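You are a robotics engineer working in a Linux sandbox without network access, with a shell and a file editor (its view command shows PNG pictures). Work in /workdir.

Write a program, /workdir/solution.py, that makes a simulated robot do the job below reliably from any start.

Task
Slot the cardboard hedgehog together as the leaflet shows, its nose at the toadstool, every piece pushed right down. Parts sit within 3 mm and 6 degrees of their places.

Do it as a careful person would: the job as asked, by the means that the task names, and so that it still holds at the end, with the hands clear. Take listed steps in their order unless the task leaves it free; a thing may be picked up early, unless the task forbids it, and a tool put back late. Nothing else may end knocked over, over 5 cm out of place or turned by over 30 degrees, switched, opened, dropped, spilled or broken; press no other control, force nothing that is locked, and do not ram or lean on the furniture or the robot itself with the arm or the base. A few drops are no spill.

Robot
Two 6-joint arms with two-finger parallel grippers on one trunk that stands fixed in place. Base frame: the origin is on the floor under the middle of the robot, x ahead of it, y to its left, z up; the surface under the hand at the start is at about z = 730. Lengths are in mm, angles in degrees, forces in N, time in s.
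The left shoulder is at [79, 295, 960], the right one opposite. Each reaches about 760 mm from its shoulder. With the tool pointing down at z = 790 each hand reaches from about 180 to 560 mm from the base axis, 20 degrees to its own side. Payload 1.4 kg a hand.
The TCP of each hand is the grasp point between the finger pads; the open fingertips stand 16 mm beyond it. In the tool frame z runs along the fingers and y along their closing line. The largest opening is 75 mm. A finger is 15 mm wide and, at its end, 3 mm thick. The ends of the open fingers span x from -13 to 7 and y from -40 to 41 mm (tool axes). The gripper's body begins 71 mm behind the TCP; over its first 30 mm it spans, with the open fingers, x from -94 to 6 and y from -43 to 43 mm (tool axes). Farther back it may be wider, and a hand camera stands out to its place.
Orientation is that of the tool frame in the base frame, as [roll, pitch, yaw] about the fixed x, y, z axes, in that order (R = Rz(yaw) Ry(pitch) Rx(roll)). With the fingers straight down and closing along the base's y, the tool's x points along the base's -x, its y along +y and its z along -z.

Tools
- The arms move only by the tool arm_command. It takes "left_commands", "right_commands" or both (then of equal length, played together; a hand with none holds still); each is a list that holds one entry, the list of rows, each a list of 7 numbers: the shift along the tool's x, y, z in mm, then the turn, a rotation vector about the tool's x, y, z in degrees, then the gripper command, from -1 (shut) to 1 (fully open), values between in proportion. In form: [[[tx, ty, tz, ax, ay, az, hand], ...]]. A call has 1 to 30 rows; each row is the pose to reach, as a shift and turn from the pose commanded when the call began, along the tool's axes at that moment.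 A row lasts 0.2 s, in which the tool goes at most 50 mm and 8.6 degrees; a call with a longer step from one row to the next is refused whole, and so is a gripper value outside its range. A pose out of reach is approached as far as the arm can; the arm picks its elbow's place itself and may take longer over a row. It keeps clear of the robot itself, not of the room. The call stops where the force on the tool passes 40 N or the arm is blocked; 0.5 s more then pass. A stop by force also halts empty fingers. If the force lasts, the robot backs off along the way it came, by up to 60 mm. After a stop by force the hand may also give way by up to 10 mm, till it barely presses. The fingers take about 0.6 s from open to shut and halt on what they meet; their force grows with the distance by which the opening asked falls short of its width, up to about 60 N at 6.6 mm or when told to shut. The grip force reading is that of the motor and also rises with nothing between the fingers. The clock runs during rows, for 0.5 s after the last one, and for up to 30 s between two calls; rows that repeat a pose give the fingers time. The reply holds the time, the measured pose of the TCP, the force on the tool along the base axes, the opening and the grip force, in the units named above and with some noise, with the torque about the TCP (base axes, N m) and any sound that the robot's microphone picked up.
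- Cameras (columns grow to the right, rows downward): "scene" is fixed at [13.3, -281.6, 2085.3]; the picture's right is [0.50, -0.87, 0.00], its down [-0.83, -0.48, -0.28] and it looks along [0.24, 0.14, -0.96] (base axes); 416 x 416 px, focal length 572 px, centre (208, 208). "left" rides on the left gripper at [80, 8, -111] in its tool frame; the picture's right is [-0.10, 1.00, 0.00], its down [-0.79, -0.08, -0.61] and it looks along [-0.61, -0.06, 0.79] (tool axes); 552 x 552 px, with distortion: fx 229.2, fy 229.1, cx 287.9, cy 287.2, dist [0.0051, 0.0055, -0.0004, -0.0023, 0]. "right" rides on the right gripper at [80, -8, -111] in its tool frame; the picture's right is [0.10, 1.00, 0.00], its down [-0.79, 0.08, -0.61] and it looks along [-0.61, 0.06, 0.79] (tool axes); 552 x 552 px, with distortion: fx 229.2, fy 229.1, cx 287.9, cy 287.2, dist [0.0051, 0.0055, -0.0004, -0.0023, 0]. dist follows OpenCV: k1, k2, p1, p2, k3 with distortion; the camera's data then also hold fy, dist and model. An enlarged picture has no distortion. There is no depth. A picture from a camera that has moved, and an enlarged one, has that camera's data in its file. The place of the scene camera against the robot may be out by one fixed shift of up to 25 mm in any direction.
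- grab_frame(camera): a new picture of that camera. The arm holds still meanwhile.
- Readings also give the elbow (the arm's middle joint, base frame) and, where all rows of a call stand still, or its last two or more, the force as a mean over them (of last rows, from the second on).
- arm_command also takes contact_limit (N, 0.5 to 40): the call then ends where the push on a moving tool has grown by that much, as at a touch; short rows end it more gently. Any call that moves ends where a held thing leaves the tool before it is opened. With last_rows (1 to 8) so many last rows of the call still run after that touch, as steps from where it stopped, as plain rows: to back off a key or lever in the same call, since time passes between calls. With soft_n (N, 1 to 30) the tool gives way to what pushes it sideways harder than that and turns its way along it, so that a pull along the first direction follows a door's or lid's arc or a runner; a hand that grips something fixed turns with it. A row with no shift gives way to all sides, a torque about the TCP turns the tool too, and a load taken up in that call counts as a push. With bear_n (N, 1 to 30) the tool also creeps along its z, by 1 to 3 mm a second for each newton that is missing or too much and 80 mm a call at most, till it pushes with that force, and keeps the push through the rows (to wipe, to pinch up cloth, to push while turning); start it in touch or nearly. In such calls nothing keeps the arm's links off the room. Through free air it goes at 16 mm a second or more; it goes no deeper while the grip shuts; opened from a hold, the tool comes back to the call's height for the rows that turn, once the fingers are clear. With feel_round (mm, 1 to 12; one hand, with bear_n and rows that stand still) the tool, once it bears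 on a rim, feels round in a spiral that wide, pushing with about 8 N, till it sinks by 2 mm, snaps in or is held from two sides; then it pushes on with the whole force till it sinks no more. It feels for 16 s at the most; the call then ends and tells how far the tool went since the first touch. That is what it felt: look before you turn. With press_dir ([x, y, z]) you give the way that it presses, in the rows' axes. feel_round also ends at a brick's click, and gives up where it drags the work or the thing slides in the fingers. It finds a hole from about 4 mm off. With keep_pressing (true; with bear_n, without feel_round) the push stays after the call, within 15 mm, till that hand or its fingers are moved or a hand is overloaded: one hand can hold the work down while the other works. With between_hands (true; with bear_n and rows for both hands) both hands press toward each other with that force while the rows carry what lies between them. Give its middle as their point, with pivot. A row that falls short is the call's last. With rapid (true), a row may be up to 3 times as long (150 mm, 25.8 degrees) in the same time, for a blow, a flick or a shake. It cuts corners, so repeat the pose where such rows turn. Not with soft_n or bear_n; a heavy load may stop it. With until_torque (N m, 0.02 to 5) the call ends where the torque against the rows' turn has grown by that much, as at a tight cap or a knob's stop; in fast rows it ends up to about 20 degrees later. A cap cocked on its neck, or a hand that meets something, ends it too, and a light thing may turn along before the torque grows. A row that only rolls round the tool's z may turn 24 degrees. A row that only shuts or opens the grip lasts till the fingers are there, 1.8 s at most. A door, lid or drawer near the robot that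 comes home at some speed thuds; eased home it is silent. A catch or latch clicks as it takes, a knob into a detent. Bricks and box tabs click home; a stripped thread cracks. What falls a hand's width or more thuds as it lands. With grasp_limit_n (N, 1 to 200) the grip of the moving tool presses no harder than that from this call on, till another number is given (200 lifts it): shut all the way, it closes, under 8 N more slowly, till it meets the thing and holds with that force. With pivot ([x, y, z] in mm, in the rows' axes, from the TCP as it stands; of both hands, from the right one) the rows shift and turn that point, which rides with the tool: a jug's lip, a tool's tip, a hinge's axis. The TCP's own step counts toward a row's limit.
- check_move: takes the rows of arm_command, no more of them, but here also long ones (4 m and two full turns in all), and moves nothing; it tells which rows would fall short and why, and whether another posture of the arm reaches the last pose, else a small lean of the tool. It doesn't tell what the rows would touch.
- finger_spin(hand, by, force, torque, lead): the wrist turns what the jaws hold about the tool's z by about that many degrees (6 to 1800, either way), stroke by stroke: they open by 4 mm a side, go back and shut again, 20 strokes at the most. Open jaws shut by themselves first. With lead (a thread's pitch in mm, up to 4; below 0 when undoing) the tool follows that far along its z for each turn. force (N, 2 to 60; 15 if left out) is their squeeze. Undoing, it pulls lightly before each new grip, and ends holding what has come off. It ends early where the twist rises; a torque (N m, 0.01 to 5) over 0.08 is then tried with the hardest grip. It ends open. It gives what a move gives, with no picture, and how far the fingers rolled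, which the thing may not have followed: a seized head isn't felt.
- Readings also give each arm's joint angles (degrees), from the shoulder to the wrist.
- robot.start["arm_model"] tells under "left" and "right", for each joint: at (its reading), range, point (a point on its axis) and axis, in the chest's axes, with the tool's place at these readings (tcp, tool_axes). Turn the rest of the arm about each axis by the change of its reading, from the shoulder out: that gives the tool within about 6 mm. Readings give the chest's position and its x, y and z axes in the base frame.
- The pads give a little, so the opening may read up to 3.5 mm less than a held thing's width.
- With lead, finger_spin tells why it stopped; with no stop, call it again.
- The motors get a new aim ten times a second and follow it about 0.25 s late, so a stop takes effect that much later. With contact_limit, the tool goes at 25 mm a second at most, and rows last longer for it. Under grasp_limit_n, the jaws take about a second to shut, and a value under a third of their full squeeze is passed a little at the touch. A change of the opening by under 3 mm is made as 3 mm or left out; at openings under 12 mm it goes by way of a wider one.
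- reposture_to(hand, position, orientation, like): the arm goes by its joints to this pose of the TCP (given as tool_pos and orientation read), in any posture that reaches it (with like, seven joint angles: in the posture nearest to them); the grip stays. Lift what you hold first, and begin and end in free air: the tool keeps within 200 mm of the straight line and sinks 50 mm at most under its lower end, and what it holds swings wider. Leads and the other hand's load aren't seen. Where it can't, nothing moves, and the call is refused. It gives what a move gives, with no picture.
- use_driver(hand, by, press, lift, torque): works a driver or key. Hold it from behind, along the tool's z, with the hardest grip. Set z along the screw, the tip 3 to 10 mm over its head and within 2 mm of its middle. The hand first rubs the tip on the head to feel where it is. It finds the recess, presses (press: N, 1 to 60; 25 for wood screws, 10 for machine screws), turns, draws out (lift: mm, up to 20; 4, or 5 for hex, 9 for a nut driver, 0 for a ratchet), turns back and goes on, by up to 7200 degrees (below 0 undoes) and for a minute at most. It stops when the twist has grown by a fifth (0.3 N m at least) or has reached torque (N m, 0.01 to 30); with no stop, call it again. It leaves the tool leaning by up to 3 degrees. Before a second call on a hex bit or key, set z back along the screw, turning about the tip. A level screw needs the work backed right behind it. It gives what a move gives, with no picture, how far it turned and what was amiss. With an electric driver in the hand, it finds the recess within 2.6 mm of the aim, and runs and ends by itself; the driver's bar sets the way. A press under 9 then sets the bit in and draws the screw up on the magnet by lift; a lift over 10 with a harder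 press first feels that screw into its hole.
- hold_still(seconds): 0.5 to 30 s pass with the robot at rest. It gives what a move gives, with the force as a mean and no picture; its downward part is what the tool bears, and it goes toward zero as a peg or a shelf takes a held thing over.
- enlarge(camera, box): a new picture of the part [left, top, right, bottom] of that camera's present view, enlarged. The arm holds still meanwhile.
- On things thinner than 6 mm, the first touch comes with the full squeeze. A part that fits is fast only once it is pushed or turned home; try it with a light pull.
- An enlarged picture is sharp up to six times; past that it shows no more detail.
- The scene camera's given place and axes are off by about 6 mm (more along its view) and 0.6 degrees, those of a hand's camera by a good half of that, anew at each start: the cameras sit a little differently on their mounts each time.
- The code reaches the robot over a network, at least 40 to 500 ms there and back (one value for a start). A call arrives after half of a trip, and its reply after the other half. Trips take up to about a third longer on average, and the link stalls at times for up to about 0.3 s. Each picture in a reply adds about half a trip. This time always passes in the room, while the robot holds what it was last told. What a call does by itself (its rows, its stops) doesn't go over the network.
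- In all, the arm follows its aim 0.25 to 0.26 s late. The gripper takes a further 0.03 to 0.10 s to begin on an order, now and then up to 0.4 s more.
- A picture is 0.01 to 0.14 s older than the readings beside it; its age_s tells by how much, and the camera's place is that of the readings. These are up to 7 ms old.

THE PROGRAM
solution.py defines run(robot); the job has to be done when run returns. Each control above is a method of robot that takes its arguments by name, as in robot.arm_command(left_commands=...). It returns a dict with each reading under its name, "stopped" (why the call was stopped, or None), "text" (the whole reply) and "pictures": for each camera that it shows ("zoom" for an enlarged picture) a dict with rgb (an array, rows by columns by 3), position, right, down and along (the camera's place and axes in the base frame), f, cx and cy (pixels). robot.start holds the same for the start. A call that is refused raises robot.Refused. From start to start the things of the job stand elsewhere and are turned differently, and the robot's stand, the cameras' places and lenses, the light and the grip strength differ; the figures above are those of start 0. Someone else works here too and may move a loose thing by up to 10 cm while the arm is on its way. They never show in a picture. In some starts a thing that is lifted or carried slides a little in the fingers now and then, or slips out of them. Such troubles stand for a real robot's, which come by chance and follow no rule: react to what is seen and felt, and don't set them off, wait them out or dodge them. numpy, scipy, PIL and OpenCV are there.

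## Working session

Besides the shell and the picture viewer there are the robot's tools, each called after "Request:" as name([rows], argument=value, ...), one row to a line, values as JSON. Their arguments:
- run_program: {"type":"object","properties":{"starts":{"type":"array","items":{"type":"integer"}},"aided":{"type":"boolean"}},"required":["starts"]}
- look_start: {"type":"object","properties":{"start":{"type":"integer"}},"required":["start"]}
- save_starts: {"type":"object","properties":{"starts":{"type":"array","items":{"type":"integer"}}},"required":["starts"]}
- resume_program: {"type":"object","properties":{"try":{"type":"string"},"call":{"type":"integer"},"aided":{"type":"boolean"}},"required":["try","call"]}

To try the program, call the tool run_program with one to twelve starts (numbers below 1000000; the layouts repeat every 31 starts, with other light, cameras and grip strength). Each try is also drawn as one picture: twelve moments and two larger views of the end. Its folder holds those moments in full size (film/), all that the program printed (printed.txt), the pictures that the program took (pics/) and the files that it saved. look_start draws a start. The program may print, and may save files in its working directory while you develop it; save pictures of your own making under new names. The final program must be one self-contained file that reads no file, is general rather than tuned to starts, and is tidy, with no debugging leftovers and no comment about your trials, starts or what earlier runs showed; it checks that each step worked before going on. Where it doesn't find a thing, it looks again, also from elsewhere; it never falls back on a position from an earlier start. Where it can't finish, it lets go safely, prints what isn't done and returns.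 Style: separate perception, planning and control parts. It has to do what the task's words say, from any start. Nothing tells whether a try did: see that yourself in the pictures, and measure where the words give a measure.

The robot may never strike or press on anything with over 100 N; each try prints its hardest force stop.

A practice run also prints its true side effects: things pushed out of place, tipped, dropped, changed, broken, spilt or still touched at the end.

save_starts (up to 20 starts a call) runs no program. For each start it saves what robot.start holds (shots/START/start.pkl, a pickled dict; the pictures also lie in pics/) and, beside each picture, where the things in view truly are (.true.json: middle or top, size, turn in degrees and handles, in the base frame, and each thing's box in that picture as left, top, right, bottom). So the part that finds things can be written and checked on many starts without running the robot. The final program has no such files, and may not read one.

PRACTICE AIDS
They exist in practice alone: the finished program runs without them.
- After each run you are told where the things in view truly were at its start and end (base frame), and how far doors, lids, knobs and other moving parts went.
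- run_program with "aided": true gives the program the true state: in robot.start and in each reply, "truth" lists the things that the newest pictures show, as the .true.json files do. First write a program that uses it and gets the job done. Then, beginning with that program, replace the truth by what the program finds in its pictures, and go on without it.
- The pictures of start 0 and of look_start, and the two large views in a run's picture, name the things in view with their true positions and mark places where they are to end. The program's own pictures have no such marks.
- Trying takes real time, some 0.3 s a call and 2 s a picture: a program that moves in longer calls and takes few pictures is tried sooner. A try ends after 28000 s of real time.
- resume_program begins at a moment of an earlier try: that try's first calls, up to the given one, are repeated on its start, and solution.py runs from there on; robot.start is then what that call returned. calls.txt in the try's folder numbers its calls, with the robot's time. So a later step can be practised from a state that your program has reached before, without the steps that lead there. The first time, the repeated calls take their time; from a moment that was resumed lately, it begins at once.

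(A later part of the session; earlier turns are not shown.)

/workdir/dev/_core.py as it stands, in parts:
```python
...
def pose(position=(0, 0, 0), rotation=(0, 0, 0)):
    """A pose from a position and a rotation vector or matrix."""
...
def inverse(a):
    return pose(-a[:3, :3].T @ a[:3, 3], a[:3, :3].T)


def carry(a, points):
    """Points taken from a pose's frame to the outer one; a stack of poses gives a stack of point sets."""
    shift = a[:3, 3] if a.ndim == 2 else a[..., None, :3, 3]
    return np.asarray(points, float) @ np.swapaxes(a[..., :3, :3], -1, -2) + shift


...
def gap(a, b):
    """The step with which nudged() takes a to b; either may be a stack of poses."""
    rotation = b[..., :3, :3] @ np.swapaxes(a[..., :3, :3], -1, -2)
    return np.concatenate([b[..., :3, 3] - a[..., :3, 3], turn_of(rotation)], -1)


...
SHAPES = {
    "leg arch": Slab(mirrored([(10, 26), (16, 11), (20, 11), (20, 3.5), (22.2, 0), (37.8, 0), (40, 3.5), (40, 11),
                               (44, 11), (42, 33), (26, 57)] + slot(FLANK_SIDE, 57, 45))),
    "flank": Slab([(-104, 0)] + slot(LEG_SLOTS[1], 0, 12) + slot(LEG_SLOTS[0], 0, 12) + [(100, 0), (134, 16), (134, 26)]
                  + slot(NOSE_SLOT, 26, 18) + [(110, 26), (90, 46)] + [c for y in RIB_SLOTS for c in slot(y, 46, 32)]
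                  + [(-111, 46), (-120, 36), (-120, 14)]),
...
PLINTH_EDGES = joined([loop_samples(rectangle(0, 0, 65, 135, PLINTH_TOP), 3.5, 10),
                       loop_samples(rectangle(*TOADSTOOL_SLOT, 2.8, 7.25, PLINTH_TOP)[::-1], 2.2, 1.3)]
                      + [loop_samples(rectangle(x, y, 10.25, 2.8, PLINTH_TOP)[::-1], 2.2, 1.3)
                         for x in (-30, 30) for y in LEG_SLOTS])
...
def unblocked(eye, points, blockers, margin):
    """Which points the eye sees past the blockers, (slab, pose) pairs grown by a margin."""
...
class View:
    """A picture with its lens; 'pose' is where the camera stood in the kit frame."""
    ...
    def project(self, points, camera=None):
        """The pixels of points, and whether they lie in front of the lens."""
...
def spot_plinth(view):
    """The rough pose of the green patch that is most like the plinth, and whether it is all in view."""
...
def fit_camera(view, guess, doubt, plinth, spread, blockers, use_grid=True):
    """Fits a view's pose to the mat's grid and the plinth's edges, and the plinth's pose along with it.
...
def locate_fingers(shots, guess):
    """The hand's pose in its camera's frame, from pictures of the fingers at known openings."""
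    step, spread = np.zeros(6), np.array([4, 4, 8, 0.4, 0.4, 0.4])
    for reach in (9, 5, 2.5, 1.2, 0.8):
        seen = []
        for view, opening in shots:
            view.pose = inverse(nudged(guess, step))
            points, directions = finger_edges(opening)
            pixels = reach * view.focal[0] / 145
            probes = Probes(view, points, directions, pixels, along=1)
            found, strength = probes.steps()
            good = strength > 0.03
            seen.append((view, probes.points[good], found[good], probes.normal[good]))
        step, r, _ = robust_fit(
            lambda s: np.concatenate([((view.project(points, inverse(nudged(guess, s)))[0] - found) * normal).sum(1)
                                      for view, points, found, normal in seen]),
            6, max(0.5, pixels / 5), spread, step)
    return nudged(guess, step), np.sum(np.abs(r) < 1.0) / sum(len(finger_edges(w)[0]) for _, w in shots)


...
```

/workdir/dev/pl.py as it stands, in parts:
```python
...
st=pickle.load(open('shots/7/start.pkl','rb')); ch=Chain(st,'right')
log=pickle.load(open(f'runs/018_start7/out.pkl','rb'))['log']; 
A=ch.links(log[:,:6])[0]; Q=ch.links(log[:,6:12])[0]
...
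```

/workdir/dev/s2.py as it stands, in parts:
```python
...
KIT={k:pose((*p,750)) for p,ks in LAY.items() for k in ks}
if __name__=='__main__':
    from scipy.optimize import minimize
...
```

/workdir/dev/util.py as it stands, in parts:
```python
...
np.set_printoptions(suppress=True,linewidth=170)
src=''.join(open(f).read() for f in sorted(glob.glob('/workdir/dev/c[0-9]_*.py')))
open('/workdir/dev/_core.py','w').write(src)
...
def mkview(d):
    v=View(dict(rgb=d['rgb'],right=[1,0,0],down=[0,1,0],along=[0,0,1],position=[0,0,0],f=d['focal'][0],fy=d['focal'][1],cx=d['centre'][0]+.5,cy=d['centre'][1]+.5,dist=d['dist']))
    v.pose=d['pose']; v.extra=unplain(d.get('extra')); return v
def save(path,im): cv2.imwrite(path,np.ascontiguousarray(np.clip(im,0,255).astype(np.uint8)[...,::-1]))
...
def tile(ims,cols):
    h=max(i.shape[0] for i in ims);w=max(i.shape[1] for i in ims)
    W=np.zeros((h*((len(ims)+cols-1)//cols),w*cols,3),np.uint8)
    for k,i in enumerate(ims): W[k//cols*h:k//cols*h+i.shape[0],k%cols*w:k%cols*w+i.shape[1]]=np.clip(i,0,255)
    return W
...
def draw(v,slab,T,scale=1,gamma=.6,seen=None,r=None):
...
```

View /workdir/pics/m.png

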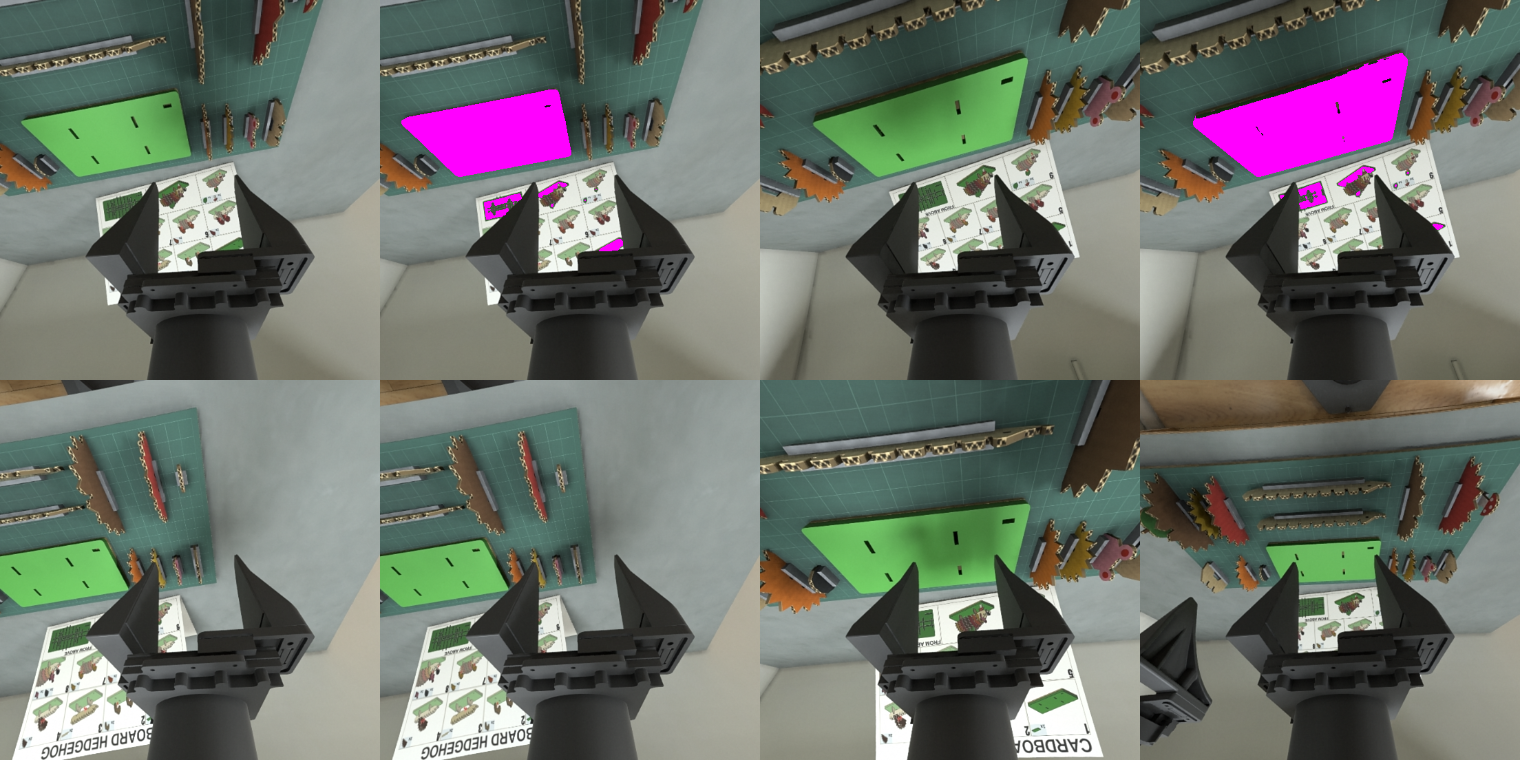

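```bash
cd /workdir && grep -n "look" runs/026_start0/log.txt | awk '{print}' | grep -n -B2 -A3 -m1 "\[29\.\|\[30\." | cut -c1-200; grep -n -B1 UNSOUND runs/026_start0/log.txt | cut -c1-300; echo; grep -n "=====" runs/026_start1[13]/log.txt | cut -c1-120; tail -42 runs/026_start13/log.txt | cut -c1-130
```

```text
47-125:left look [ 0.5 -0.5  0.4  0.1  0.   0.1] 106 162 1.0 0.42 [9.8 0.7 0. ] 
48-127:left look [-2.1  0.5 -4.6  0.4  1.3 -0.1] 63 7 0.48 0.55 [21.2  5.8 -1.2] UNSOUND
49:130:right look [20.1  0.4  0.8  0.1 -0.1  0. ] 170 175 0.95 0.83 [29.9  1.   0. ] 
50-132:left look [20.9  0.4  4.5 -0.3 -1.1  0. ] 35 51 1.0 0.75 [30.   0.9  0. ] 
51-137:left look [-0.4 -0.3 -0.3  0.1  0.  -0. ] 92 71 1.0 0.78 [30.   0.9  0. ] 
52-145:left look [ 1.1 -0.3  0.6 -0.  -0.3  0.1] 119 97 1.0 0.96 [30.   0.7  0. ] 
126-   again [((17), (5), (0.08), (0.58)), ((60), (2), (0.39), (0.75)), ((63), (7), (0.48), (0.55)), ((0), (4), (0.07), (0.5)), ((33), (9), (0.11), (0.41)), ((0), (0), (0.07), (1.0)), ((10), (0), (0.08), (1.0))]
127:left look [-2.1  0.5 -4.6  0.4  1.3 -0.1] 63 7 0.48 0.55 [21.2  5.8 -1.2] UNSOUND

runs/026_start11/log.txt:21:===== leg arch left 21.5 [ 4.  0. 37.] [ 0.57  0.   -0.82]
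runs/026_start11/log.txt:51:===== leg arch right 22.6 [ 2.  0. 43.] [ 0.17  0.   -0.98]
runs/026_start11/log.txt:77:===== flank right 22.4 [-1.  0. 21.] [ 0.17  0.   -0.98]
runs/026_start11/log.txt:106:===== flank right 22.5 [-1.  0. 21.] [ 0.17  0.   -0.98]
runs/026_start11/log.txt:132:===== brown rib right 21.9 [ 2.  0. 44.] [ 0.17  0.   -0.98]
runs/026_start13/log.txt:28:===== leg arch left 21.9 [ 4.  0. 37.] [ 0.57  0.   -0.82]
runs/026_start13/log.txt:58:===== leg arch right 22.5 [ 2.  0. 43.] [ 0.17  0.   -0.98]
runs/026_start13/log.txt:84:===== flank right 21.5 [-1.  0. 22.] [ 0.42  0.   -0.91]
runs/026_start13/log.txt:108:===== flank right 21.0 [-20.   0.  32.] [ 0.34  0.   -0.94]
runs/026_start13/log.txt:133:===== brown rib left 20.5 [-6.  0. 60.] [ 0.57  0.   -0.82]
post right [ -29. -157.  290.] [ 0.18  0.65 -0.73] [  2.  26.  61.  76.  49. -70.]
left look [ 1.4  0.4 -0.2 -0.1 -0.4  0.1] 121 564 1.0 0.76 [10.   0.1  0. ] 
measure brown rib [ 0.1 -0.2  0.1 -0.2  0.  -0.1] [0.09 0.07 0.14 0.08 0.2  0.07] [0.85]
left look [ 0.4  0.1 -0.1  0.   0.  -0. ] 106 467 1.0 0.69 [9.8 0.1 0. ] 
left look [-0.3 -0.8 -0.2  0.  -0.  -0.1] 117 452 0.95 0.72 [9.7 0.2 0. ] 
took [-0.8 -0.5  0.6 -0.2 -0.1 -0.2] 4.3
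   again [((117), (256), (0.25), (0.8)), ((119), (228), (0.25), (0.79)), ((122), (256), (0.38), (0.8)), ((1), (182), (0.05), (0.69
right look [-0.8  0.7  0.5 -0.   0.   0. ] 122 256 0.38 0.8 [ 10.1 -16.4   0. ] UNSOUND
   again [((18), (62), (0.15), (0.9)), ((53), (48), (0.97), (0.62)), ((51), (64), (1.0), (0.9)), ((0), (40), (0.21), (0.79)), ((0)
left look [-2.2 -9.9 -2.  -0.8  0.2 -0.5] 53 48 0.97 0.62 [ 10.1 -18.2  -0. ] 
  at [-2.   4.2 45.1 -0.9 -0.2 -0.4] [-0.2, 2.5, -1.0]
measure brown rib [-6.6  0.7 12.1  0.7 -0.5  0.2] [0.04 0.03 0.03 0.04 0.04 0.03] [0.24 0.46]
  glided [ 0.  0. 34.] [-2.7  0.6 35.2  0.1 -0.  -0.1] [-3.6, 3.8, -0.6]
  glided [ 0.  0. 34.] [-1.9 -0.2 32.4  0.1  0.5 -0.1] [-3.3, 1.3, -0.4]
  glided [ 0.  0. 34.] [-1.7  0.8 33.5  0.2  0.4 -0.3] [-1.4, 1.4, -1.6]
left look [-0.8 -2.5 -0.2  0.3  0.3  0.1] 77 50 0.98 0.89 [ 10.3 -18.9  -0. ] 
  at [-3.2 -0.2 32.6  0.6  0.7 -0.2] [-1.4, 1.4, -1.6]
  glided [ 0.  0. 34.] [-2.6  0.3 32.1  0.6  0.6  0. ] [-1.9, 0.9, -0.9]
  glided [ 0.  0. 34.] [-1.6  0.8 33.9  0.2  0.4 -0.2] [-1.5, 1.6, -0.2]
  glided [ 0.  0. 34.] [-0.5  0.3 34.3  0.1  0.2 -0. ] [3.6, -4.9, 2.5]
left look [ 0.2 -1.7 -0.2  0.2  0.1  0.1] 63 48 1.0 0.89 [ 10.4 -19.2  -0. ] 
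  at [-0.6 -0.5 33.9  0.3  0.3  0. ] [3.6, -4.9, 2.5]
  glided [ 0.  0. 27.] [-3.   0.5 31.5 -0.1 -0.  -0.3] [1.1, -2.9, 2.6]
  steered [-3.7  2.9 24.8  0.6  1.1  0.2] [1.0, -1.3, 1.6]
  glided [ 0.   0.  20.8] [-2.8  2.5 24.   0.4  0.4 -0.1] [1.2, -1.9, 2.6]
  steered [-4.6  3.3 13.   1.   1.3  0.1] [0.5, 0.0, -0.2]
  glided [ 0.   0.  14.5] [-3.9  3.  12.8  0.6  0.7 -0. ] [4.0, -4.6, 1.6]
  glided [0.  0.  8.2] [-4.7  3.  11.4  0.6  0.7 -0.1] [-2.6, 1.7, 0.7]
  steered [-5.1  2.2 10.3  0.5  0.4 -0.2] [0.1, -0.6, 2.9]
  glided [0. 0. 2.] [-6.2  1.1  9.6  0.4  0.4 -0.4] [-4.5, 2.3, 3.4]
  steered [-4.7  1.9 10.9  0.3  0.5 -0.3] [2.6, -5.5, 4.2]
  steered [-6.3  2.1  7.9 -0.1 -0.4 -0.3] [-3.1, 1.0, 7.5]
left look [ 0.2 -4.4  2.6  0.4 -0.5  0.1] 103 66 1.0 0.91 [ 10.6 -19.8   0. ] 
  at [-5.4 -0.8 11.7  0.3 -0.8 -0.2] [-3.1, 1.0, 7.5]
  steered [-5.6 -0.9 13.7 -0.1 -0.2  0.2] [-3.1, 2.5, 2.5]
RETRY
   again [((78), (240), (0.55), (0.83)), ((92), (270), (0.91), (0.84)), ((92), (240), (0.91), (0.84)), ((0), (146), (0.08), (0.68)
right look [-0.2 -0.4  0.6  0.  -0.  -0.1] 92 240 0.91 0.84 [10.4  0.1  0. ] 
   again [((22), (40), (0.17), (0.96)), ((22), (40), (0.17), (0.96)), ((22), (40), (0.18), (0.96)), ((0), (32), (0.24), (0.78)), (
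left look [ 0.3 20.8 -2.6  0.1  0.2  0.2] 71 68 1.0 0.85 [10.5  0.1  0.1] 
  at [-3.  -0.3 35.4 -0.1 -0.   0.5] [-1.8, 0.8, -1.3]
measure brown rib [ 7.  -0.3 -3.4 -0.1 -6.9  0.2] [0.05 0.03 0.05 0.04 0.06 0.03] [0.07 0.52]
```

```bash
cd /workdir && python3 - <<'EOF'
import sys; sys.path.insert(0,'dev')
from util import *
from PIL import Image
def load(f):
    d=json.load(open(f[:-4]+'.json')); d['rgb']=np.array(Image.open(f).convert('RGB')); return View(d)
K=pose((475,-100,750))
for n in (5,7,9,12,14,18,24):
    v=load(f'runs/026_start20/pics/{n:03d}_left.png'); rep=inverse(K)@v.reported; v.pose=rep
    place,whole=spot_plinth(v)
    g=inverse(place)@rep
    best=None
    for it in range(3):
        f=fit_camera(v,g,30,np.eye(4),np.full(3,.01),[],use_grid=False); g=f.camera
    print(n,rep[:3,3].round(),whole,f.rim_count,round(f.rim_agreement,2),gap(rep,f.camera).round(1))
EOF
```

```text
5 [-155.  140.  319.] False 288 1.0 [ 0.7  8.   0.2  5.4  1.5 -2.4]
7 [-141.   43.  226.] False 271 1.0 [ -7.4  21.5 -15.1   9.1   3.4  -2. ]
9 [-175.    9.  226.] False 288 1.0 [-2.7 18.9 -8.7  6.1 -0.  -1.9]
12 [-149.   44.  234.] False 279 1.0 [-5.5 16.9 -5.5  6.6  0.9 -2.2]
14 [-154.  319.  320.] True 251 1.0 [ 2.3  2.4  6.5  3.4  2.4 -3.2]
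18 [-138.   32.  216.] False 120 0.34 [ -4.1  86.9 -10.6   1.5   5.9  -5.9]
24 [-284.   46.  315.] True 259 0.85 [ 8.7  4.4  8.4  2.5 -2.6 -2.6]
```

```bash
cd /workdir && cat > dev/bad.py <<'EOF'
import sys; sys.path.insert(0,'/workdir/dev')
from util import *
def overlay(v,cam,plinth,blockers):
    im=(255*(v.rgb/255)**.7).astype(np.uint8).copy()
    P=carry(plinth,PLINTH_EDGES[0]); fr=unblocked(cam[:3,3],P,blockers,2.5)
    for q,f in zip(v.project(P,cam)[0],fr):
        if np.abs(q).max()<2000: cv2.circle(im,tuple(q.round().astype(int)),1,(255,0,255) if f else (0,0,255),-1)
    return im
if __name__=='__main__':
    ims=[]
    for run in sys.argv[1:]:
        out=pickle.load(open(run+'/out.pkl','rb'))
        for k in out:
            if k.startswith('bad'):
                v=mkview(out[k]); guess,doubt,plinth,spread,bl=v.extra
                im=cv2.resize(overlay(v,guess,plinth,bl),(400,400),interpolation=cv2.INTER_AREA); cv2.putText(im,run[-7:]+' '+k,(5,15),0,.5,(255,255,255)); ims.append(im)
    save('pics/m.png',tile(ims[:12],4))
EOF
python3 dev/bad.py runs/026_start0 runs/026_start13 runs/026_start2
```

```text
(no output)
```

View /workdir/pics/m.png

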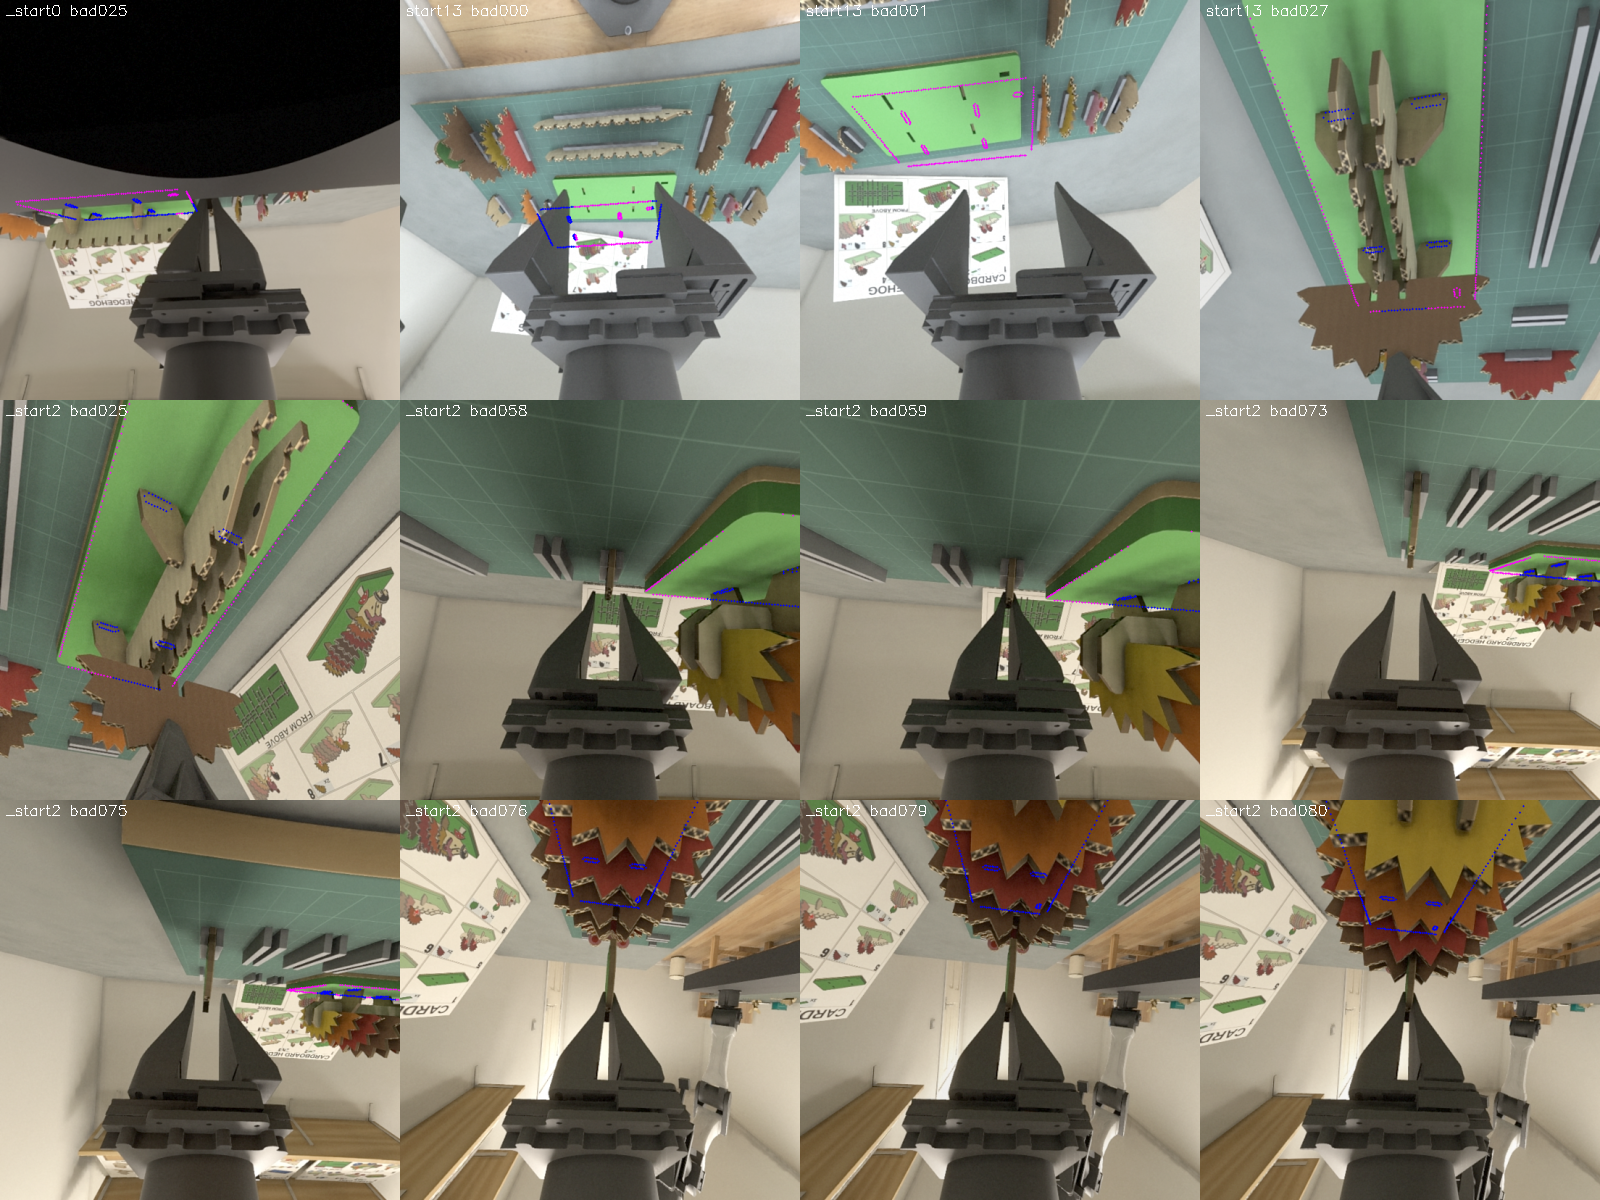

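```bash
cd /workdir && sed -n 132,175p runs/026_start11/log.txt | cut -c1-130; python3 - <<'EOF'
import pickle
o=pickle.load(open('/workdir/runs/026_start11/out.pkl','rb')); print([ (i,k) for i,k in enumerate(o)][-12:])
EOF
```

```text
===== brown rib right 21.9 [ 2.  0. 44.] [ 0.17  0.   -0.98]
right look [ 1.1 -1.9 -2.5 -0.5 -0.   0.1] 83 560 1.0 0.8 [9.6 1.  0.1] 
measure brown rib [-0.1 -0.   0.2  0.   0.2  0. ] [0.09 0.02 0.15 0.03 0.16 0.02] [0.57]
right look [ 0.2  0.3 -0.1 -0.1  0.   0. ] 50 468 1.0 0.85 [9.5 1.  0.1] 
right look [-0.7  0.   0.1 -0.  -0.1  0.1] 53 470 1.0 0.85 [9.4 1.  0.1] 
took [-0.7 -0.4  0.5  0.   0.1 -0.1] 4.6
post left [-29. 137. 293.] [ 0.18 -0.66 -0.73] [ 35.  25.  64.  53.  66. -34.]
left look [ -0.1 -19.9   0.    0.   -0.    0.1] 131 243 0.88 0.91 [9.6 0.3 0.1] 
right look [-0.   0.7  1.3  0.4  0.1 -0.1] 175 474 1.0 0.76 [9.7 1.  0.1] 
  at [-0.1  2.5 47.1  0.6  0.1  0.2] [0.5, 0.5, 0.8]
measure brown rib [ 0.3  0.2 -2.3 -0.   0.4  0.1] [0.05 0.03 0.08 0.03 0.08 0.03] [0.02 0.57]
  glided [ 0.  0. 34.] [-0.   0.5 32.7  0.1  0.  -0.2] [0.2, 0.5, 0.4]
right look [ 0.3 -0.2 -0.1  0.1  0.   0. ] 151 434 1.0 0.79 [9.7 1.1 0.1] 
  at [ 0.2  0.5 32.5  0.2  0.1 -0.1] [0.2, 0.5, 0.4]
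  glided [ 0.  0. 27.] [-0.7  0.  28.6  0.1  0.2  0. ] [-0.2, 0.0, 0.4]
  glided [ 0.   0.  20.8] [ 0.   1.  21.   0.1 -0.   0. ] [0.8, 0.9, -0.8]
  glided [ 0.   0.  14.5] [ 0.9  0.5 15.1  0.2 -0.1  0.1] [0.8, 0.2, 0.0]
  glided [0.  0.  8.2] [-0.3  0.5  7.5  0.1 -0.   0.2] [2.3, 1.0, 1.1]
  glided [0. 0. 2.] [ 0.1  0.1  3.4 -0.1 -0.  -0.1] [-2.9, -0.6, 0.3]
  steered [-0.8 -0.3 -3.2 -0.   0.5 -0.2] [2.0, 0.8, 4.2]
right look [ 0.2 -0.2  0.7 -0.  -0.  -0.1] 108 317 1.0 0.89 [9.7 1.1 0.1] 
  at [-0.6 -0.7 -2.5 -0.1  0.4 -0.3] [2.0, 0.8, 4.2]
  steered [-0.6 -0.6 -1.8  0.1  0.1 -0. ] [-0.1, -0.1, 0.1]
RETRY
left look [-0.  -0.2 -0.2 -0.  -0.  -0. ] 84 270 1.0 0.93 [9.6 1.9 0.1] 
right look [-0.8  0.5 -0.7 -0.  -0.   0.1] 172 486 1.0 0.79 [9.7 1.2 0.1] 
  at [-2.8 -1.4 40.8 -0.1  0.6  0. ] [0.4, 0.4, -1.5]
measure brown rib [-0.2 -0.1 -0.5 -0.1  1.2 -0. ] [0.04 0.03 0.08 0.03 0.07 0.04] [0.05 0.53]
  glided [ 0.  0. 34.] [-0.7 -0.5 33.6  0.   0.1  0.1] [-2.7, -0.9, -1.3]
  glided [ 0.  0. 34.] [-0.2 -0.4 33.4  0.1 -0.   0.1] [0.6, -0.4, -0.2]
right look [ 0.6 -0.2  0.4 -0.   0.1 -0.1] 128 412 1.0 0.75 [9.7 1.1 0.1] 
  at [ 0.2 -0.9 33.7  0.1  0.1  0. ] [0.6, -0.4, -0.2]
  glided [ 0.  0. 27.] [ 0.9  0.6 27.3  0.2 -0.2  0. ] [0.4, 0.6, 0.0]
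  glided [ 0.   0.  20.8] [-0.2 -0.2 20.7 -0.  -0.1 -0.1] [0.0, 0.3, 1.3]
  glided [ 0.   0.  14.5] [-0.4 -1.3 14.2 -0.   0.2 -0.2] [-5.9, -1.8, -1.5]
  glided [0.  0.  8.2] [ 0.6 -0.3  8.  -0.  -0.1  0.1] [-0.3, 0.1, 1.4]
  glided [0. 0. 2.] [-0.8 -0.4  1.3 -0.  -0.1  0.1] [-2.6, -0.6, 0.4]
  steered [-1.  -0.9 -3.2 -0.1  0.2 -0.2] [0.3, 0.3, 2.6]
right look [ 0.1  0.4  0.4  0.  -0.   0.2] 108 300 1.0 0.9 [9.7 1.1 0.1] 
  at [-0.8 -0.1 -2.7 -0.1  0.1 -0.1] [0.3, 0.3, 2.6]
  steered [-0.4  0.4 -2.2 -0.1  0.   0.1] [1.0, 0.7, 1.7]
RETRY
left look [-0.  -0.1 -0.1 -0.  -0.  -0. ] 87 273 1.0 0.93 [9.6 1.3 0.1] 
right look [-0.5  0.2 -0.8 -0.  -0.1 -0.1] 175 451 1.0 0.78 [9.7 1.1 0.1] 
[(21, '021_flank'), (22, '022_flank'), (23, '023_flank'), (24, '024_brown rib'), (25, '025_brown rib'), (26, '026_brown rib'), (27, '027_brown rib'), (28, '028_brown rib'), (29, '029_brown rib'), (30, '030_brown rib'), (31, '031_brown rib'), (32, '032_brown rib')]
```

```bash
cd /workdir && cat > dev/st.py <<'EOF'
import re,sys,glob
import numpy as np
def nums(s): return [float(x) for x in re.findall(r'-?\d+\.?\d*(?:e-?\d+)?',s)]
for f in sys.argv[1:]:
    L=open(f+'/log.txt').read().split('\n'); cur=None; state=0; out=[]
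    for l in L:
        if l.startswith('====='): cur=' '.join(l.split()[1:4]); state=0
        if l.startswith('took'): state=1
        if l.startswith('RETRY'): out.append(f'{cur}: RETRY')
        if l.startswith('measure'):
            parts=re.findall(r'\[([^\]]*)\]',l); g=np.array(nums(parts[0])); sh=nums(parts[2])
            kind='hold' if len(sh)==2 else ('holder' if state==0 else 'seated')
            if np.abs(g[:3]).max()>1.8 or np.abs(g[3:]).max()>1.8 or min(sh)<0.4: out.append(f'{cur}: {kind} {g} {sh}')
    print(f[-7:],*out,sep='\n   ')
EOF
python3 dev/st.py runs/026_start{2,3,4,12,30}
```

```text
_start2
   ears left 18.7: RETRY
   toadstool left 20.9: hold [-0.3 -2.   1.3  0.9  0.2 -0. ] [0.72, 0.69]
_start3
   apple right 19.9: seated [-0.  -0.9 -0.5 -0.3  0.  -0.1] [0.35]
_start4
   brown rib left: hold [-3.2  0.   7.9 -0.4 -0.3 -0. ] [0.25, 0.47]
   brown rib left: RETRY
   brown rib left: hold [ 1.4 -0.  -0.5  0.9  0.  -0. ] [0.25, 0.45]
   brown rib left: RETRY
   brown rib left: hold [ 1.7 -0.2 -7.   0.1  0.   0.1] [0.59, 0.52]
   apple right 20.8: seated [ 0.  -0.6 -0.4  0.1 -0.  -0.2] [0.36]
start12
   brown rib right: hold [-0.3  0.3 -1.   0.2  1.7  0.1] [0.04, 0.54]
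   brown rib right: seated [-0.6 -0.   0.4 -0.   0.9  0. ] [0.03]
   apple right 20.0: seated [-0.  -0.9 -1.2 -0.2 -0.  -0.2] [0.34]
start30
   brown rib right: hold [-0.3 -0.1 -1.7 -0.2  1.7  0. ] [0.04, 0.62]
   brown rib right: seated [-0.7 -0.  -0.6 -0.   1.1  0. ] [0.03]
   ears left 19.2: seated [ 0.8  0.  -3.5  0.   0.   0. ] [0.37]
```

```bash
cd /workdir && python3 - <<'EOF'
import sys; sys.path.insert(0,'dev')
from util import *
out=pickle.load(open('runs/026_start4/out.pkl','rb')); ks=[k for k in out if 'brown' in k]; print(ks)
ims=[]
for k in ks[:8]:
    v=mkview(out[k]); n,T=v.extra[:2]; im=draw(v,SHAPES[n],T); cv2.putText(im,k,(5,20),0,.6,(255,255,255)); ims.append(cv2.resize(im,(400,400),interpolation=cv2.INTER_AREA))
out=pickle.load(open('runs/026_start30/out.pkl','rb')); ks=[k for k in out if 'ears' in k]; print(ks)
for k in ks[:4]:
    v=mkview(out[k]); n,T=v.extra[:2]; im=draw(v,SHAPES[n],T); cv2.putText(im,k,(5,20),0,.6,(255,255,255)); ims.append(cv2.resize(im,(400,400),interpolation=cv2.INTER_AREA))
save('pics/m.png',tile(ims,4))
EOF
grep -A14 "===== brown rib left" runs/026_start4/log.txt | cut -c1-150 | head -16;  grep -A60 "===== ears" runs/026_start30/log.txt | cut -c1-120 | sed -n '9,30p'
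```

```text
['024_brown rib', '027_brown rib', '028_brown rib', '031_brown rib', '032_brown rib', '036_brown rib', '037_brown rib', '038_brown rib', '039_brown rib', '040_brown rib', '041_brown rib', '042_brown rib']
['061_ears', '062_ears', '063_ears', '064_ears']
===== brown rib left 21.8 [ 3.  0. 43.] [ 0.42  0.   -0.91]
post right [ -29. -159.  292.] [ 0.17  0.66 -0.73] [  2.   2.  91.  69.  49. -68.]
left look [-1.4  1.4 -1.2 -0.5 -0.1  0.1] 107 507 1.0 0.66 [ 9.9  0.4 -0. ] 
measure brown rib [-0.2 -0.1  0.1 -0.   0.3  0.1] [0.1  0.02 0.2  0.03 0.19 0.02] [0.58]
left look [ 0.3  0.5  0.6 -0.   0.1 -0. ] 97 418 1.0 0.66 [ 9.7  0.3 -0. ] 
left look [-0.  -0.2 -0.2  0.1 -0.1 -0. ] 98 421 1.0 0.61 [ 9.5  0.3 -0. ] 
took [-0.5  0.1 -0.9  0.  -0.1 -0. ] 4.5
   again [((121), (245), (0.25), (0.85)), ((121), (217), (0.25), (0.84)), ((124), (245), (0.38), (0.85)), ((2), (172), (0.05), (0.72)), ((0), (123), (
right look [-1.8  1.2 -0.2  0.3 -0.1 -0.1] 124 245 0.38 0.85 [ 10.1 -14.4  -0. ] UNSOUND
   again [((68), (166), (0.15), (0.79)), ((114), (94), (0.99), (0.07)), ((113), (96), (0.99), (0.09)), ((0), (78), (0.11), (0.67)), ((0), (171), (0.07
left look [-0.7 -9.8 -1.6  0.3  0.3  0.1] 113 96 0.99 0.09 [10.1 -9.3 -0. ] UNSOUND
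  at [-2.1  1.4 44.5  0.4  0.4  0.1] [5.7, -6.7, 0.6]
measure brown rib [-3.2  0.   7.9 -0.4 -0.3 -0. ] [0.05 0.04 0.03 0.04 0.04 0.03] [0.25 0.47]
  glided [ 0.  0. 34.] [-0.5  0.1 34.9  0.  -0.  -0.2] [-2.0, 2.7, -0.3]
   again [((116), (86), (1.0), (0.1)), ((116), (86), (1.0), (0.1)), ((115), (86), (1.0), (0.12)), ((23), (42), (0.15), (0.16)), ((25), (82), (0.07), (
left look [-0.   0.3 -0.2  0.3  0.  -0.1] 104 387 1.0 0.82 [10.2  0.  -0. ] 
  at [ 1.   1.7 44.5  0.2  0.1  0.1] [-1.5, 0.3, -0.6]
measure ears [-0.4 -0.2  0.9 -0.2 -0.3  0.2] [0.02 0.04 0.04 0.08 0.06 0.08] [0.88 0.57]
  glided [ 0.  0. 32.] [-0.2 -1.  33.1 -0.1 -0.2  0.2] [0.6, 0.3, 0.7]
  glided [ 0.  0. 32.] [ 0.2 -1.  32.4 -0.  -0.2  0.2] [0.8, -0.6, 0.8]
  glided [ 0.  0. 32.] [-0.9  0.1 30.6  0.3  0.3 -0.3] [-0.8, 0.6, -0.9]
left look [-0.2 -0.1 -0.1  0.  -0.1 -0. ] 102 395 1.0 0.79 [10.1  0.1 -0. ] 
  at [-1.  -0.2 30.6  0.3  0.3 -0.3] [-0.8, 0.6, -0.9]
  glided [ 0.  0. 25.] [-0.8  1.  23.4 -0.2  0.1  0.3] [0.5, 0.8, -0.2]
  glided [ 0.   0.  19.2] [-0.4  1.  17.3  0.3  0.3 -0.2] [-0.3, 0.2, -0.2]
  glided [ 0.   0.  13.5] [ 1.5 -0.7 15.3 -0.2 -0.1  0.3] [0.3, 0.4, 2.0]
  glided [0.  0.  7.8] [ 0.4  0.2  8.8  0.  -0.1 -0.1] [0.4, 0.7, 0.2]
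  glided [0. 0. 2.] [-0.5 -0.3  2.3  0.1 -0.  -0.1] [0.7, 0.1, 0.3]
left look [ 0.3 -0.1 -0.   0.   0.1  0.1] 95 366 1.0 0.85 [10.1  0.1 -0. ] 
  at [-0.3 -0.3  2.1  0.1  0.  -0.1] [0.7, 0.1, 0.3]
right look [-0.  -0.4  0.   0.   0.  -0. ] 30 155 1.0 0.88 [10.2 -0.  -0. ] 
measure ears [ 0.8  0.  -3.5  0.   0.   0. ] [0.06 0.03 0.05 0.1  0.15 0.1 ] [0.37]
CK 8 call 437
===== toadstool left 20.1 [-2.  0. 37.] [-0.26  0.   -0.97]
post right [-112.  -21.  221.] [ 0.34  0.59 -0.73] [ 49.   3. 111.  26.  81.  -6.]
left look [ 1.5  0.7 -0.4 -0.2 -0.7  0. ] 66 474 1.0 0.77 [10.   0.2  0. ] 
measure toadstool [-0.1 -0.  -0.  -0.   0.  -0.1] [0.11 0.07 0.3  0.21 0.3  0.14] [0.63]
```

View /workdir/pics/m.png

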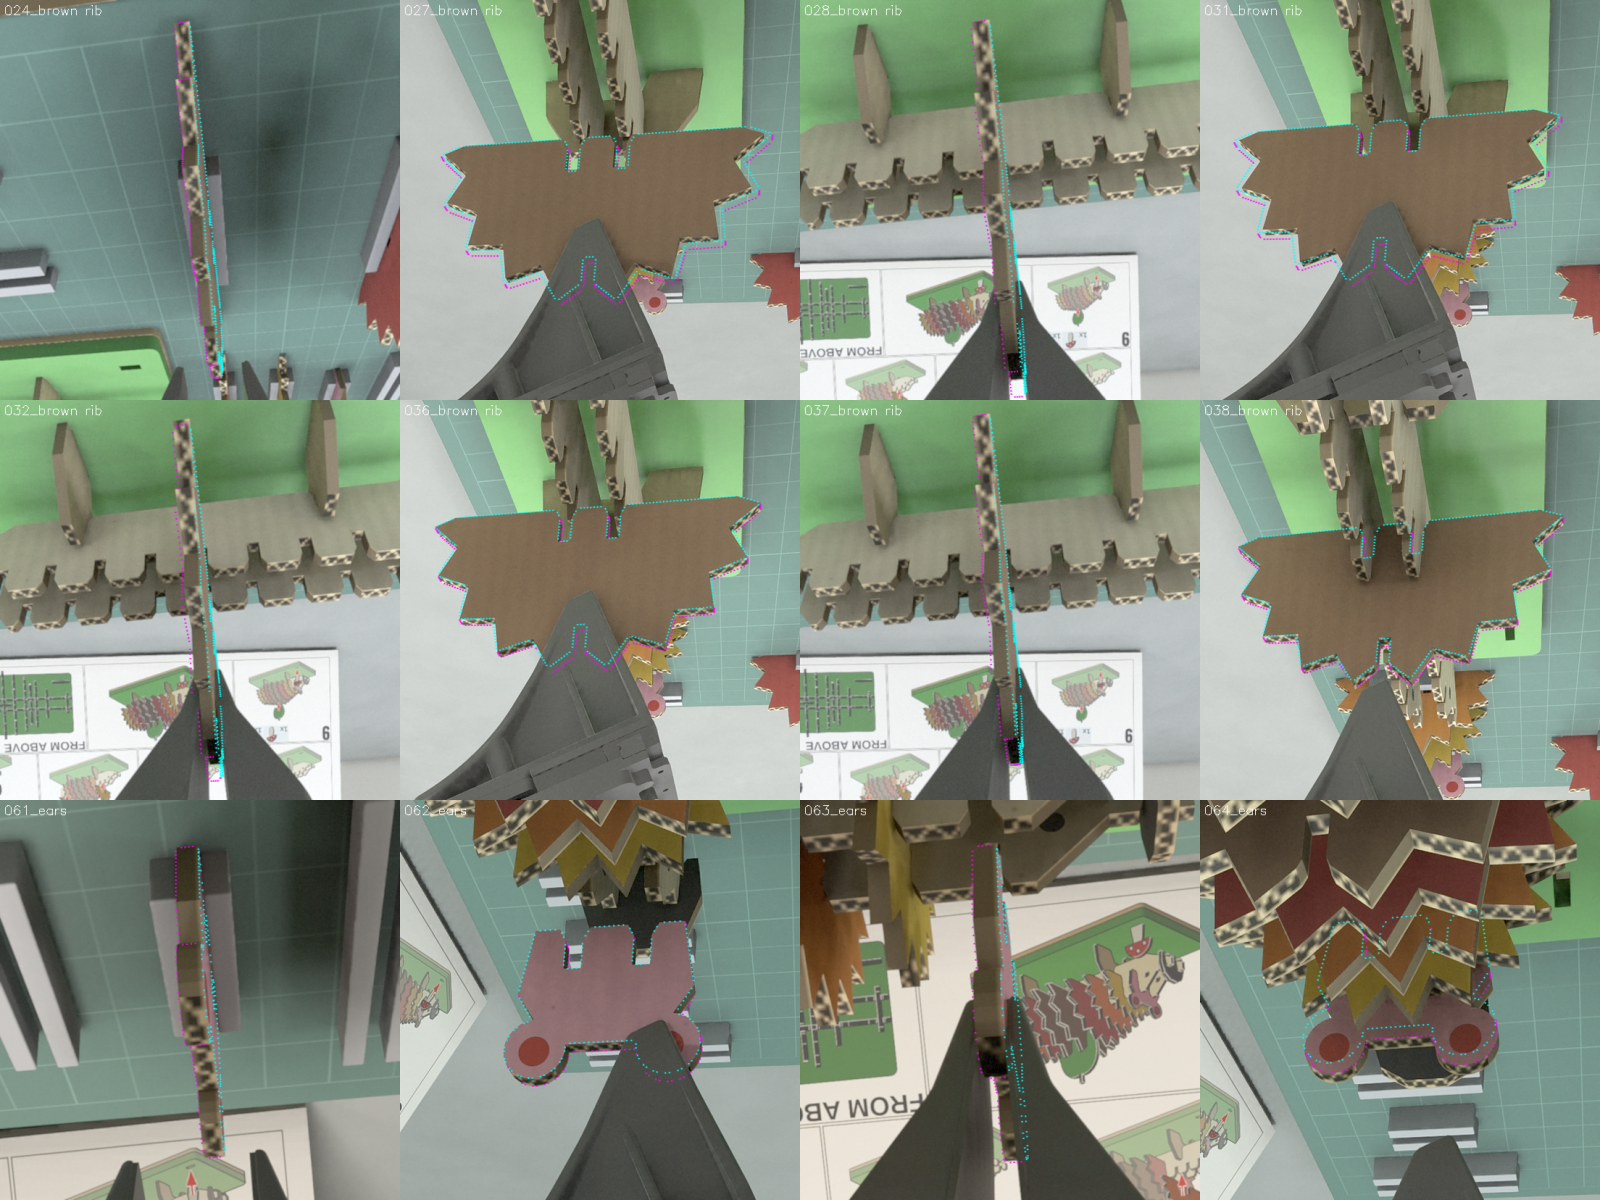

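```bash
cd /workdir && sed -n 119,129p runs/026_start0/log.txt | cut -c1-150; ls runs/026_start0/film; python3 - <<'EOF'
import sys; sys.path.insert(0,'dev')
from util import *
from PIL import Image
fs=sorted(glob.glob('runs/026_start0/pics/*left.png'))
ms=[(np.array(Image.open(f).convert('L'))[:200].mean(),f) for f in fs]
k=min(range(len(ms)),key=lambda i:ms[i][0]); print(fs[k],json.load(open(fs[k][:-4]+'.json')))
ims=[np.array(Image.open(f).convert('RGB')) for f in fs[k-2:k+1]]
save('pics/m.png',tile(ims,3))
EOF
```

```text
measure flank [-0.   0.1  0.6 -0.2  0.2  0.1] [0.14 0.03 0.11 0.04 0.09 0.02] [0.67]
CK 2 call 149
===== brown rib left 20.6 [-6.  0. 60.] [ 0.57  0.   -0.82]
post right [ -66. -143.  292.] [ 0.34  0.59 -0.73] [ -3.  -9. 103.  65.  53. -55.]
left look [ 0.3  0.8 -1.3 -0.1  0.1 -0.2] 124 553 1.0 0.79 [ 9.9  0.7 -0. ] 
measure brown rib [-0.  -0.1  0.2 -0.1 -0.   0.1] [0.08 0.02 0.11 0.03 0.14 0.02] [0.62]
left look [ 0.5 -0.5  0.4  0.1  0.   0.1] 106 162 1.0 0.42 [9.8 0.7 0. ] 
   again [((17), (5), (0.08), (0.58)), ((60), (2), (0.39), (0.75)), ((63), (7), (0.48), (0.55)), ((0), (4), (0.07), (0.5)), ((33), (9), (0.11), (0.41)
left look [-2.1  0.5 -4.6  0.4  1.3 -0.1] 63 7 0.48 0.55 [21.2  5.8 -1.2] UNSOUND
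took [-3.5  0.5 -8.   0.5  1.2  0.2] 4.2
   again [((128), (96), (0.97), (0.09)), ((128), (99), (0.97), (0.08)), ((128), (176), (0.97), (0.87)), ((170), (175), (0.95), (0.83)), ((30), (57), (
00_0s.png
01_18s.png
02_38s.png
03_67s.png
04_87s.png
05_106s.png
06_128s.png
07_156s.png
08_189s.png
09_237s.png
10_281s.png
11_330s.png
runs/026_start0/pics/189_left.png {'position': [134.1, 74.5, 870.1], 'right': [0.0982, 0.9942, 0.0456], 'down': [0.2598, -0.0698, 0.9631], 'along': [0.9607, -0.0827, -0.2651], 'f': 229.2, 'cx': 287.9, 'cy': 287.2, 'fy': 229.1, 'dist': [0.0051, 0.0055, -0.0004, -0.0023, 0], 'model': 'radial', 'age_s': 0.014}
```

View /workdir/pics/m.png

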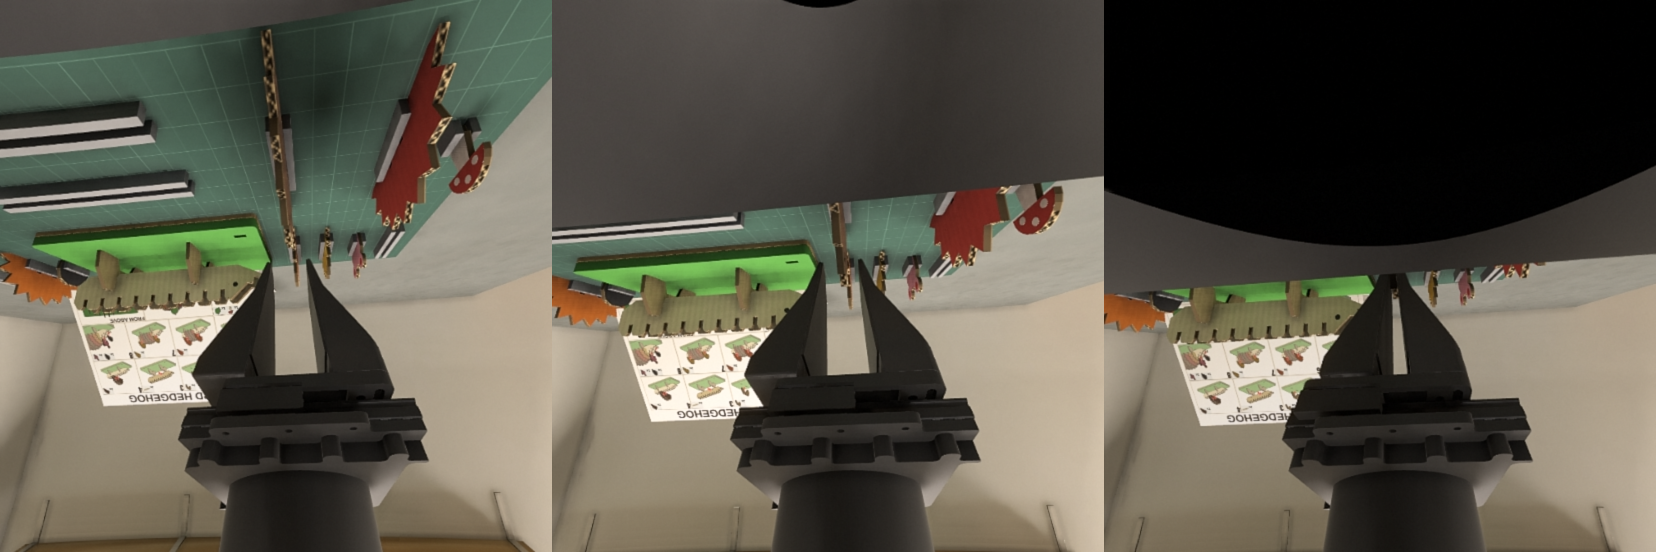

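```bash
cd /workdir && python3 - <<'EOF'
import sys; sys.path.insert(0,'dev')
from util import *
from PIL import Image
def load(f):
    d=json.load(open(f[:-4]+'.json')); d['rgb']=np.array(Image.open(f).convert('RGB')); return View(d)
fs=sorted(glob.glob('runs/026_start0/pics/*left.png')); k=fs.index('runs/026_start0/pics/189_left.png')
A=[];b=[]
for f,px in zip(fs[k-2:k+1],[(150,42),(288,201),(288,273)]):
    v=load(f); d=v.reported[:3,:3]@np.r_[(np.array(px)-v.centre)/v.focal,1]; o=v.reported[:3,3]
    n=np.array([d[2],-d[0]]); n/=np.linalg.norm(n); A.append(n); b.append(n@o[[0,2]]); print(o,d.round(2))
print(np.linalg.lstsq(np.array(A),np.array(b),rcond=None)[:2])
v=View(pickle.load(open('shots/30/start.pkl','rb'))['pictures']['scene'])
im=cv2.resize(v.rgb,None,fx=2,fy=2).astype(np.uint8)
x,z=np.linalg.lstsq(np.array(A),np.array(b),rcond=None)[0]
for y in range(-600,601,100):
    q=v.project(np.array([x,y,z]))[0]*2; cv2.circle(im,tuple(q.astype(int)),3,(255,0,0),-1); cv2.putText(im,str(y),tuple(q.astype(int)),0,.4,(255,255,0))
save('pics/m.png',im)
EOF
```

```text
[135.6  76.9 914.8] [ 0.61 -0.61 -1.33]
[135.   74.9 879.3] [ 0.86 -0.06 -0.63]
[134.1  74.5 870.1] [ 0.95 -0.08 -0.32]
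(array([160.15459359, 861.12071445]), array([0.02519984]))
```

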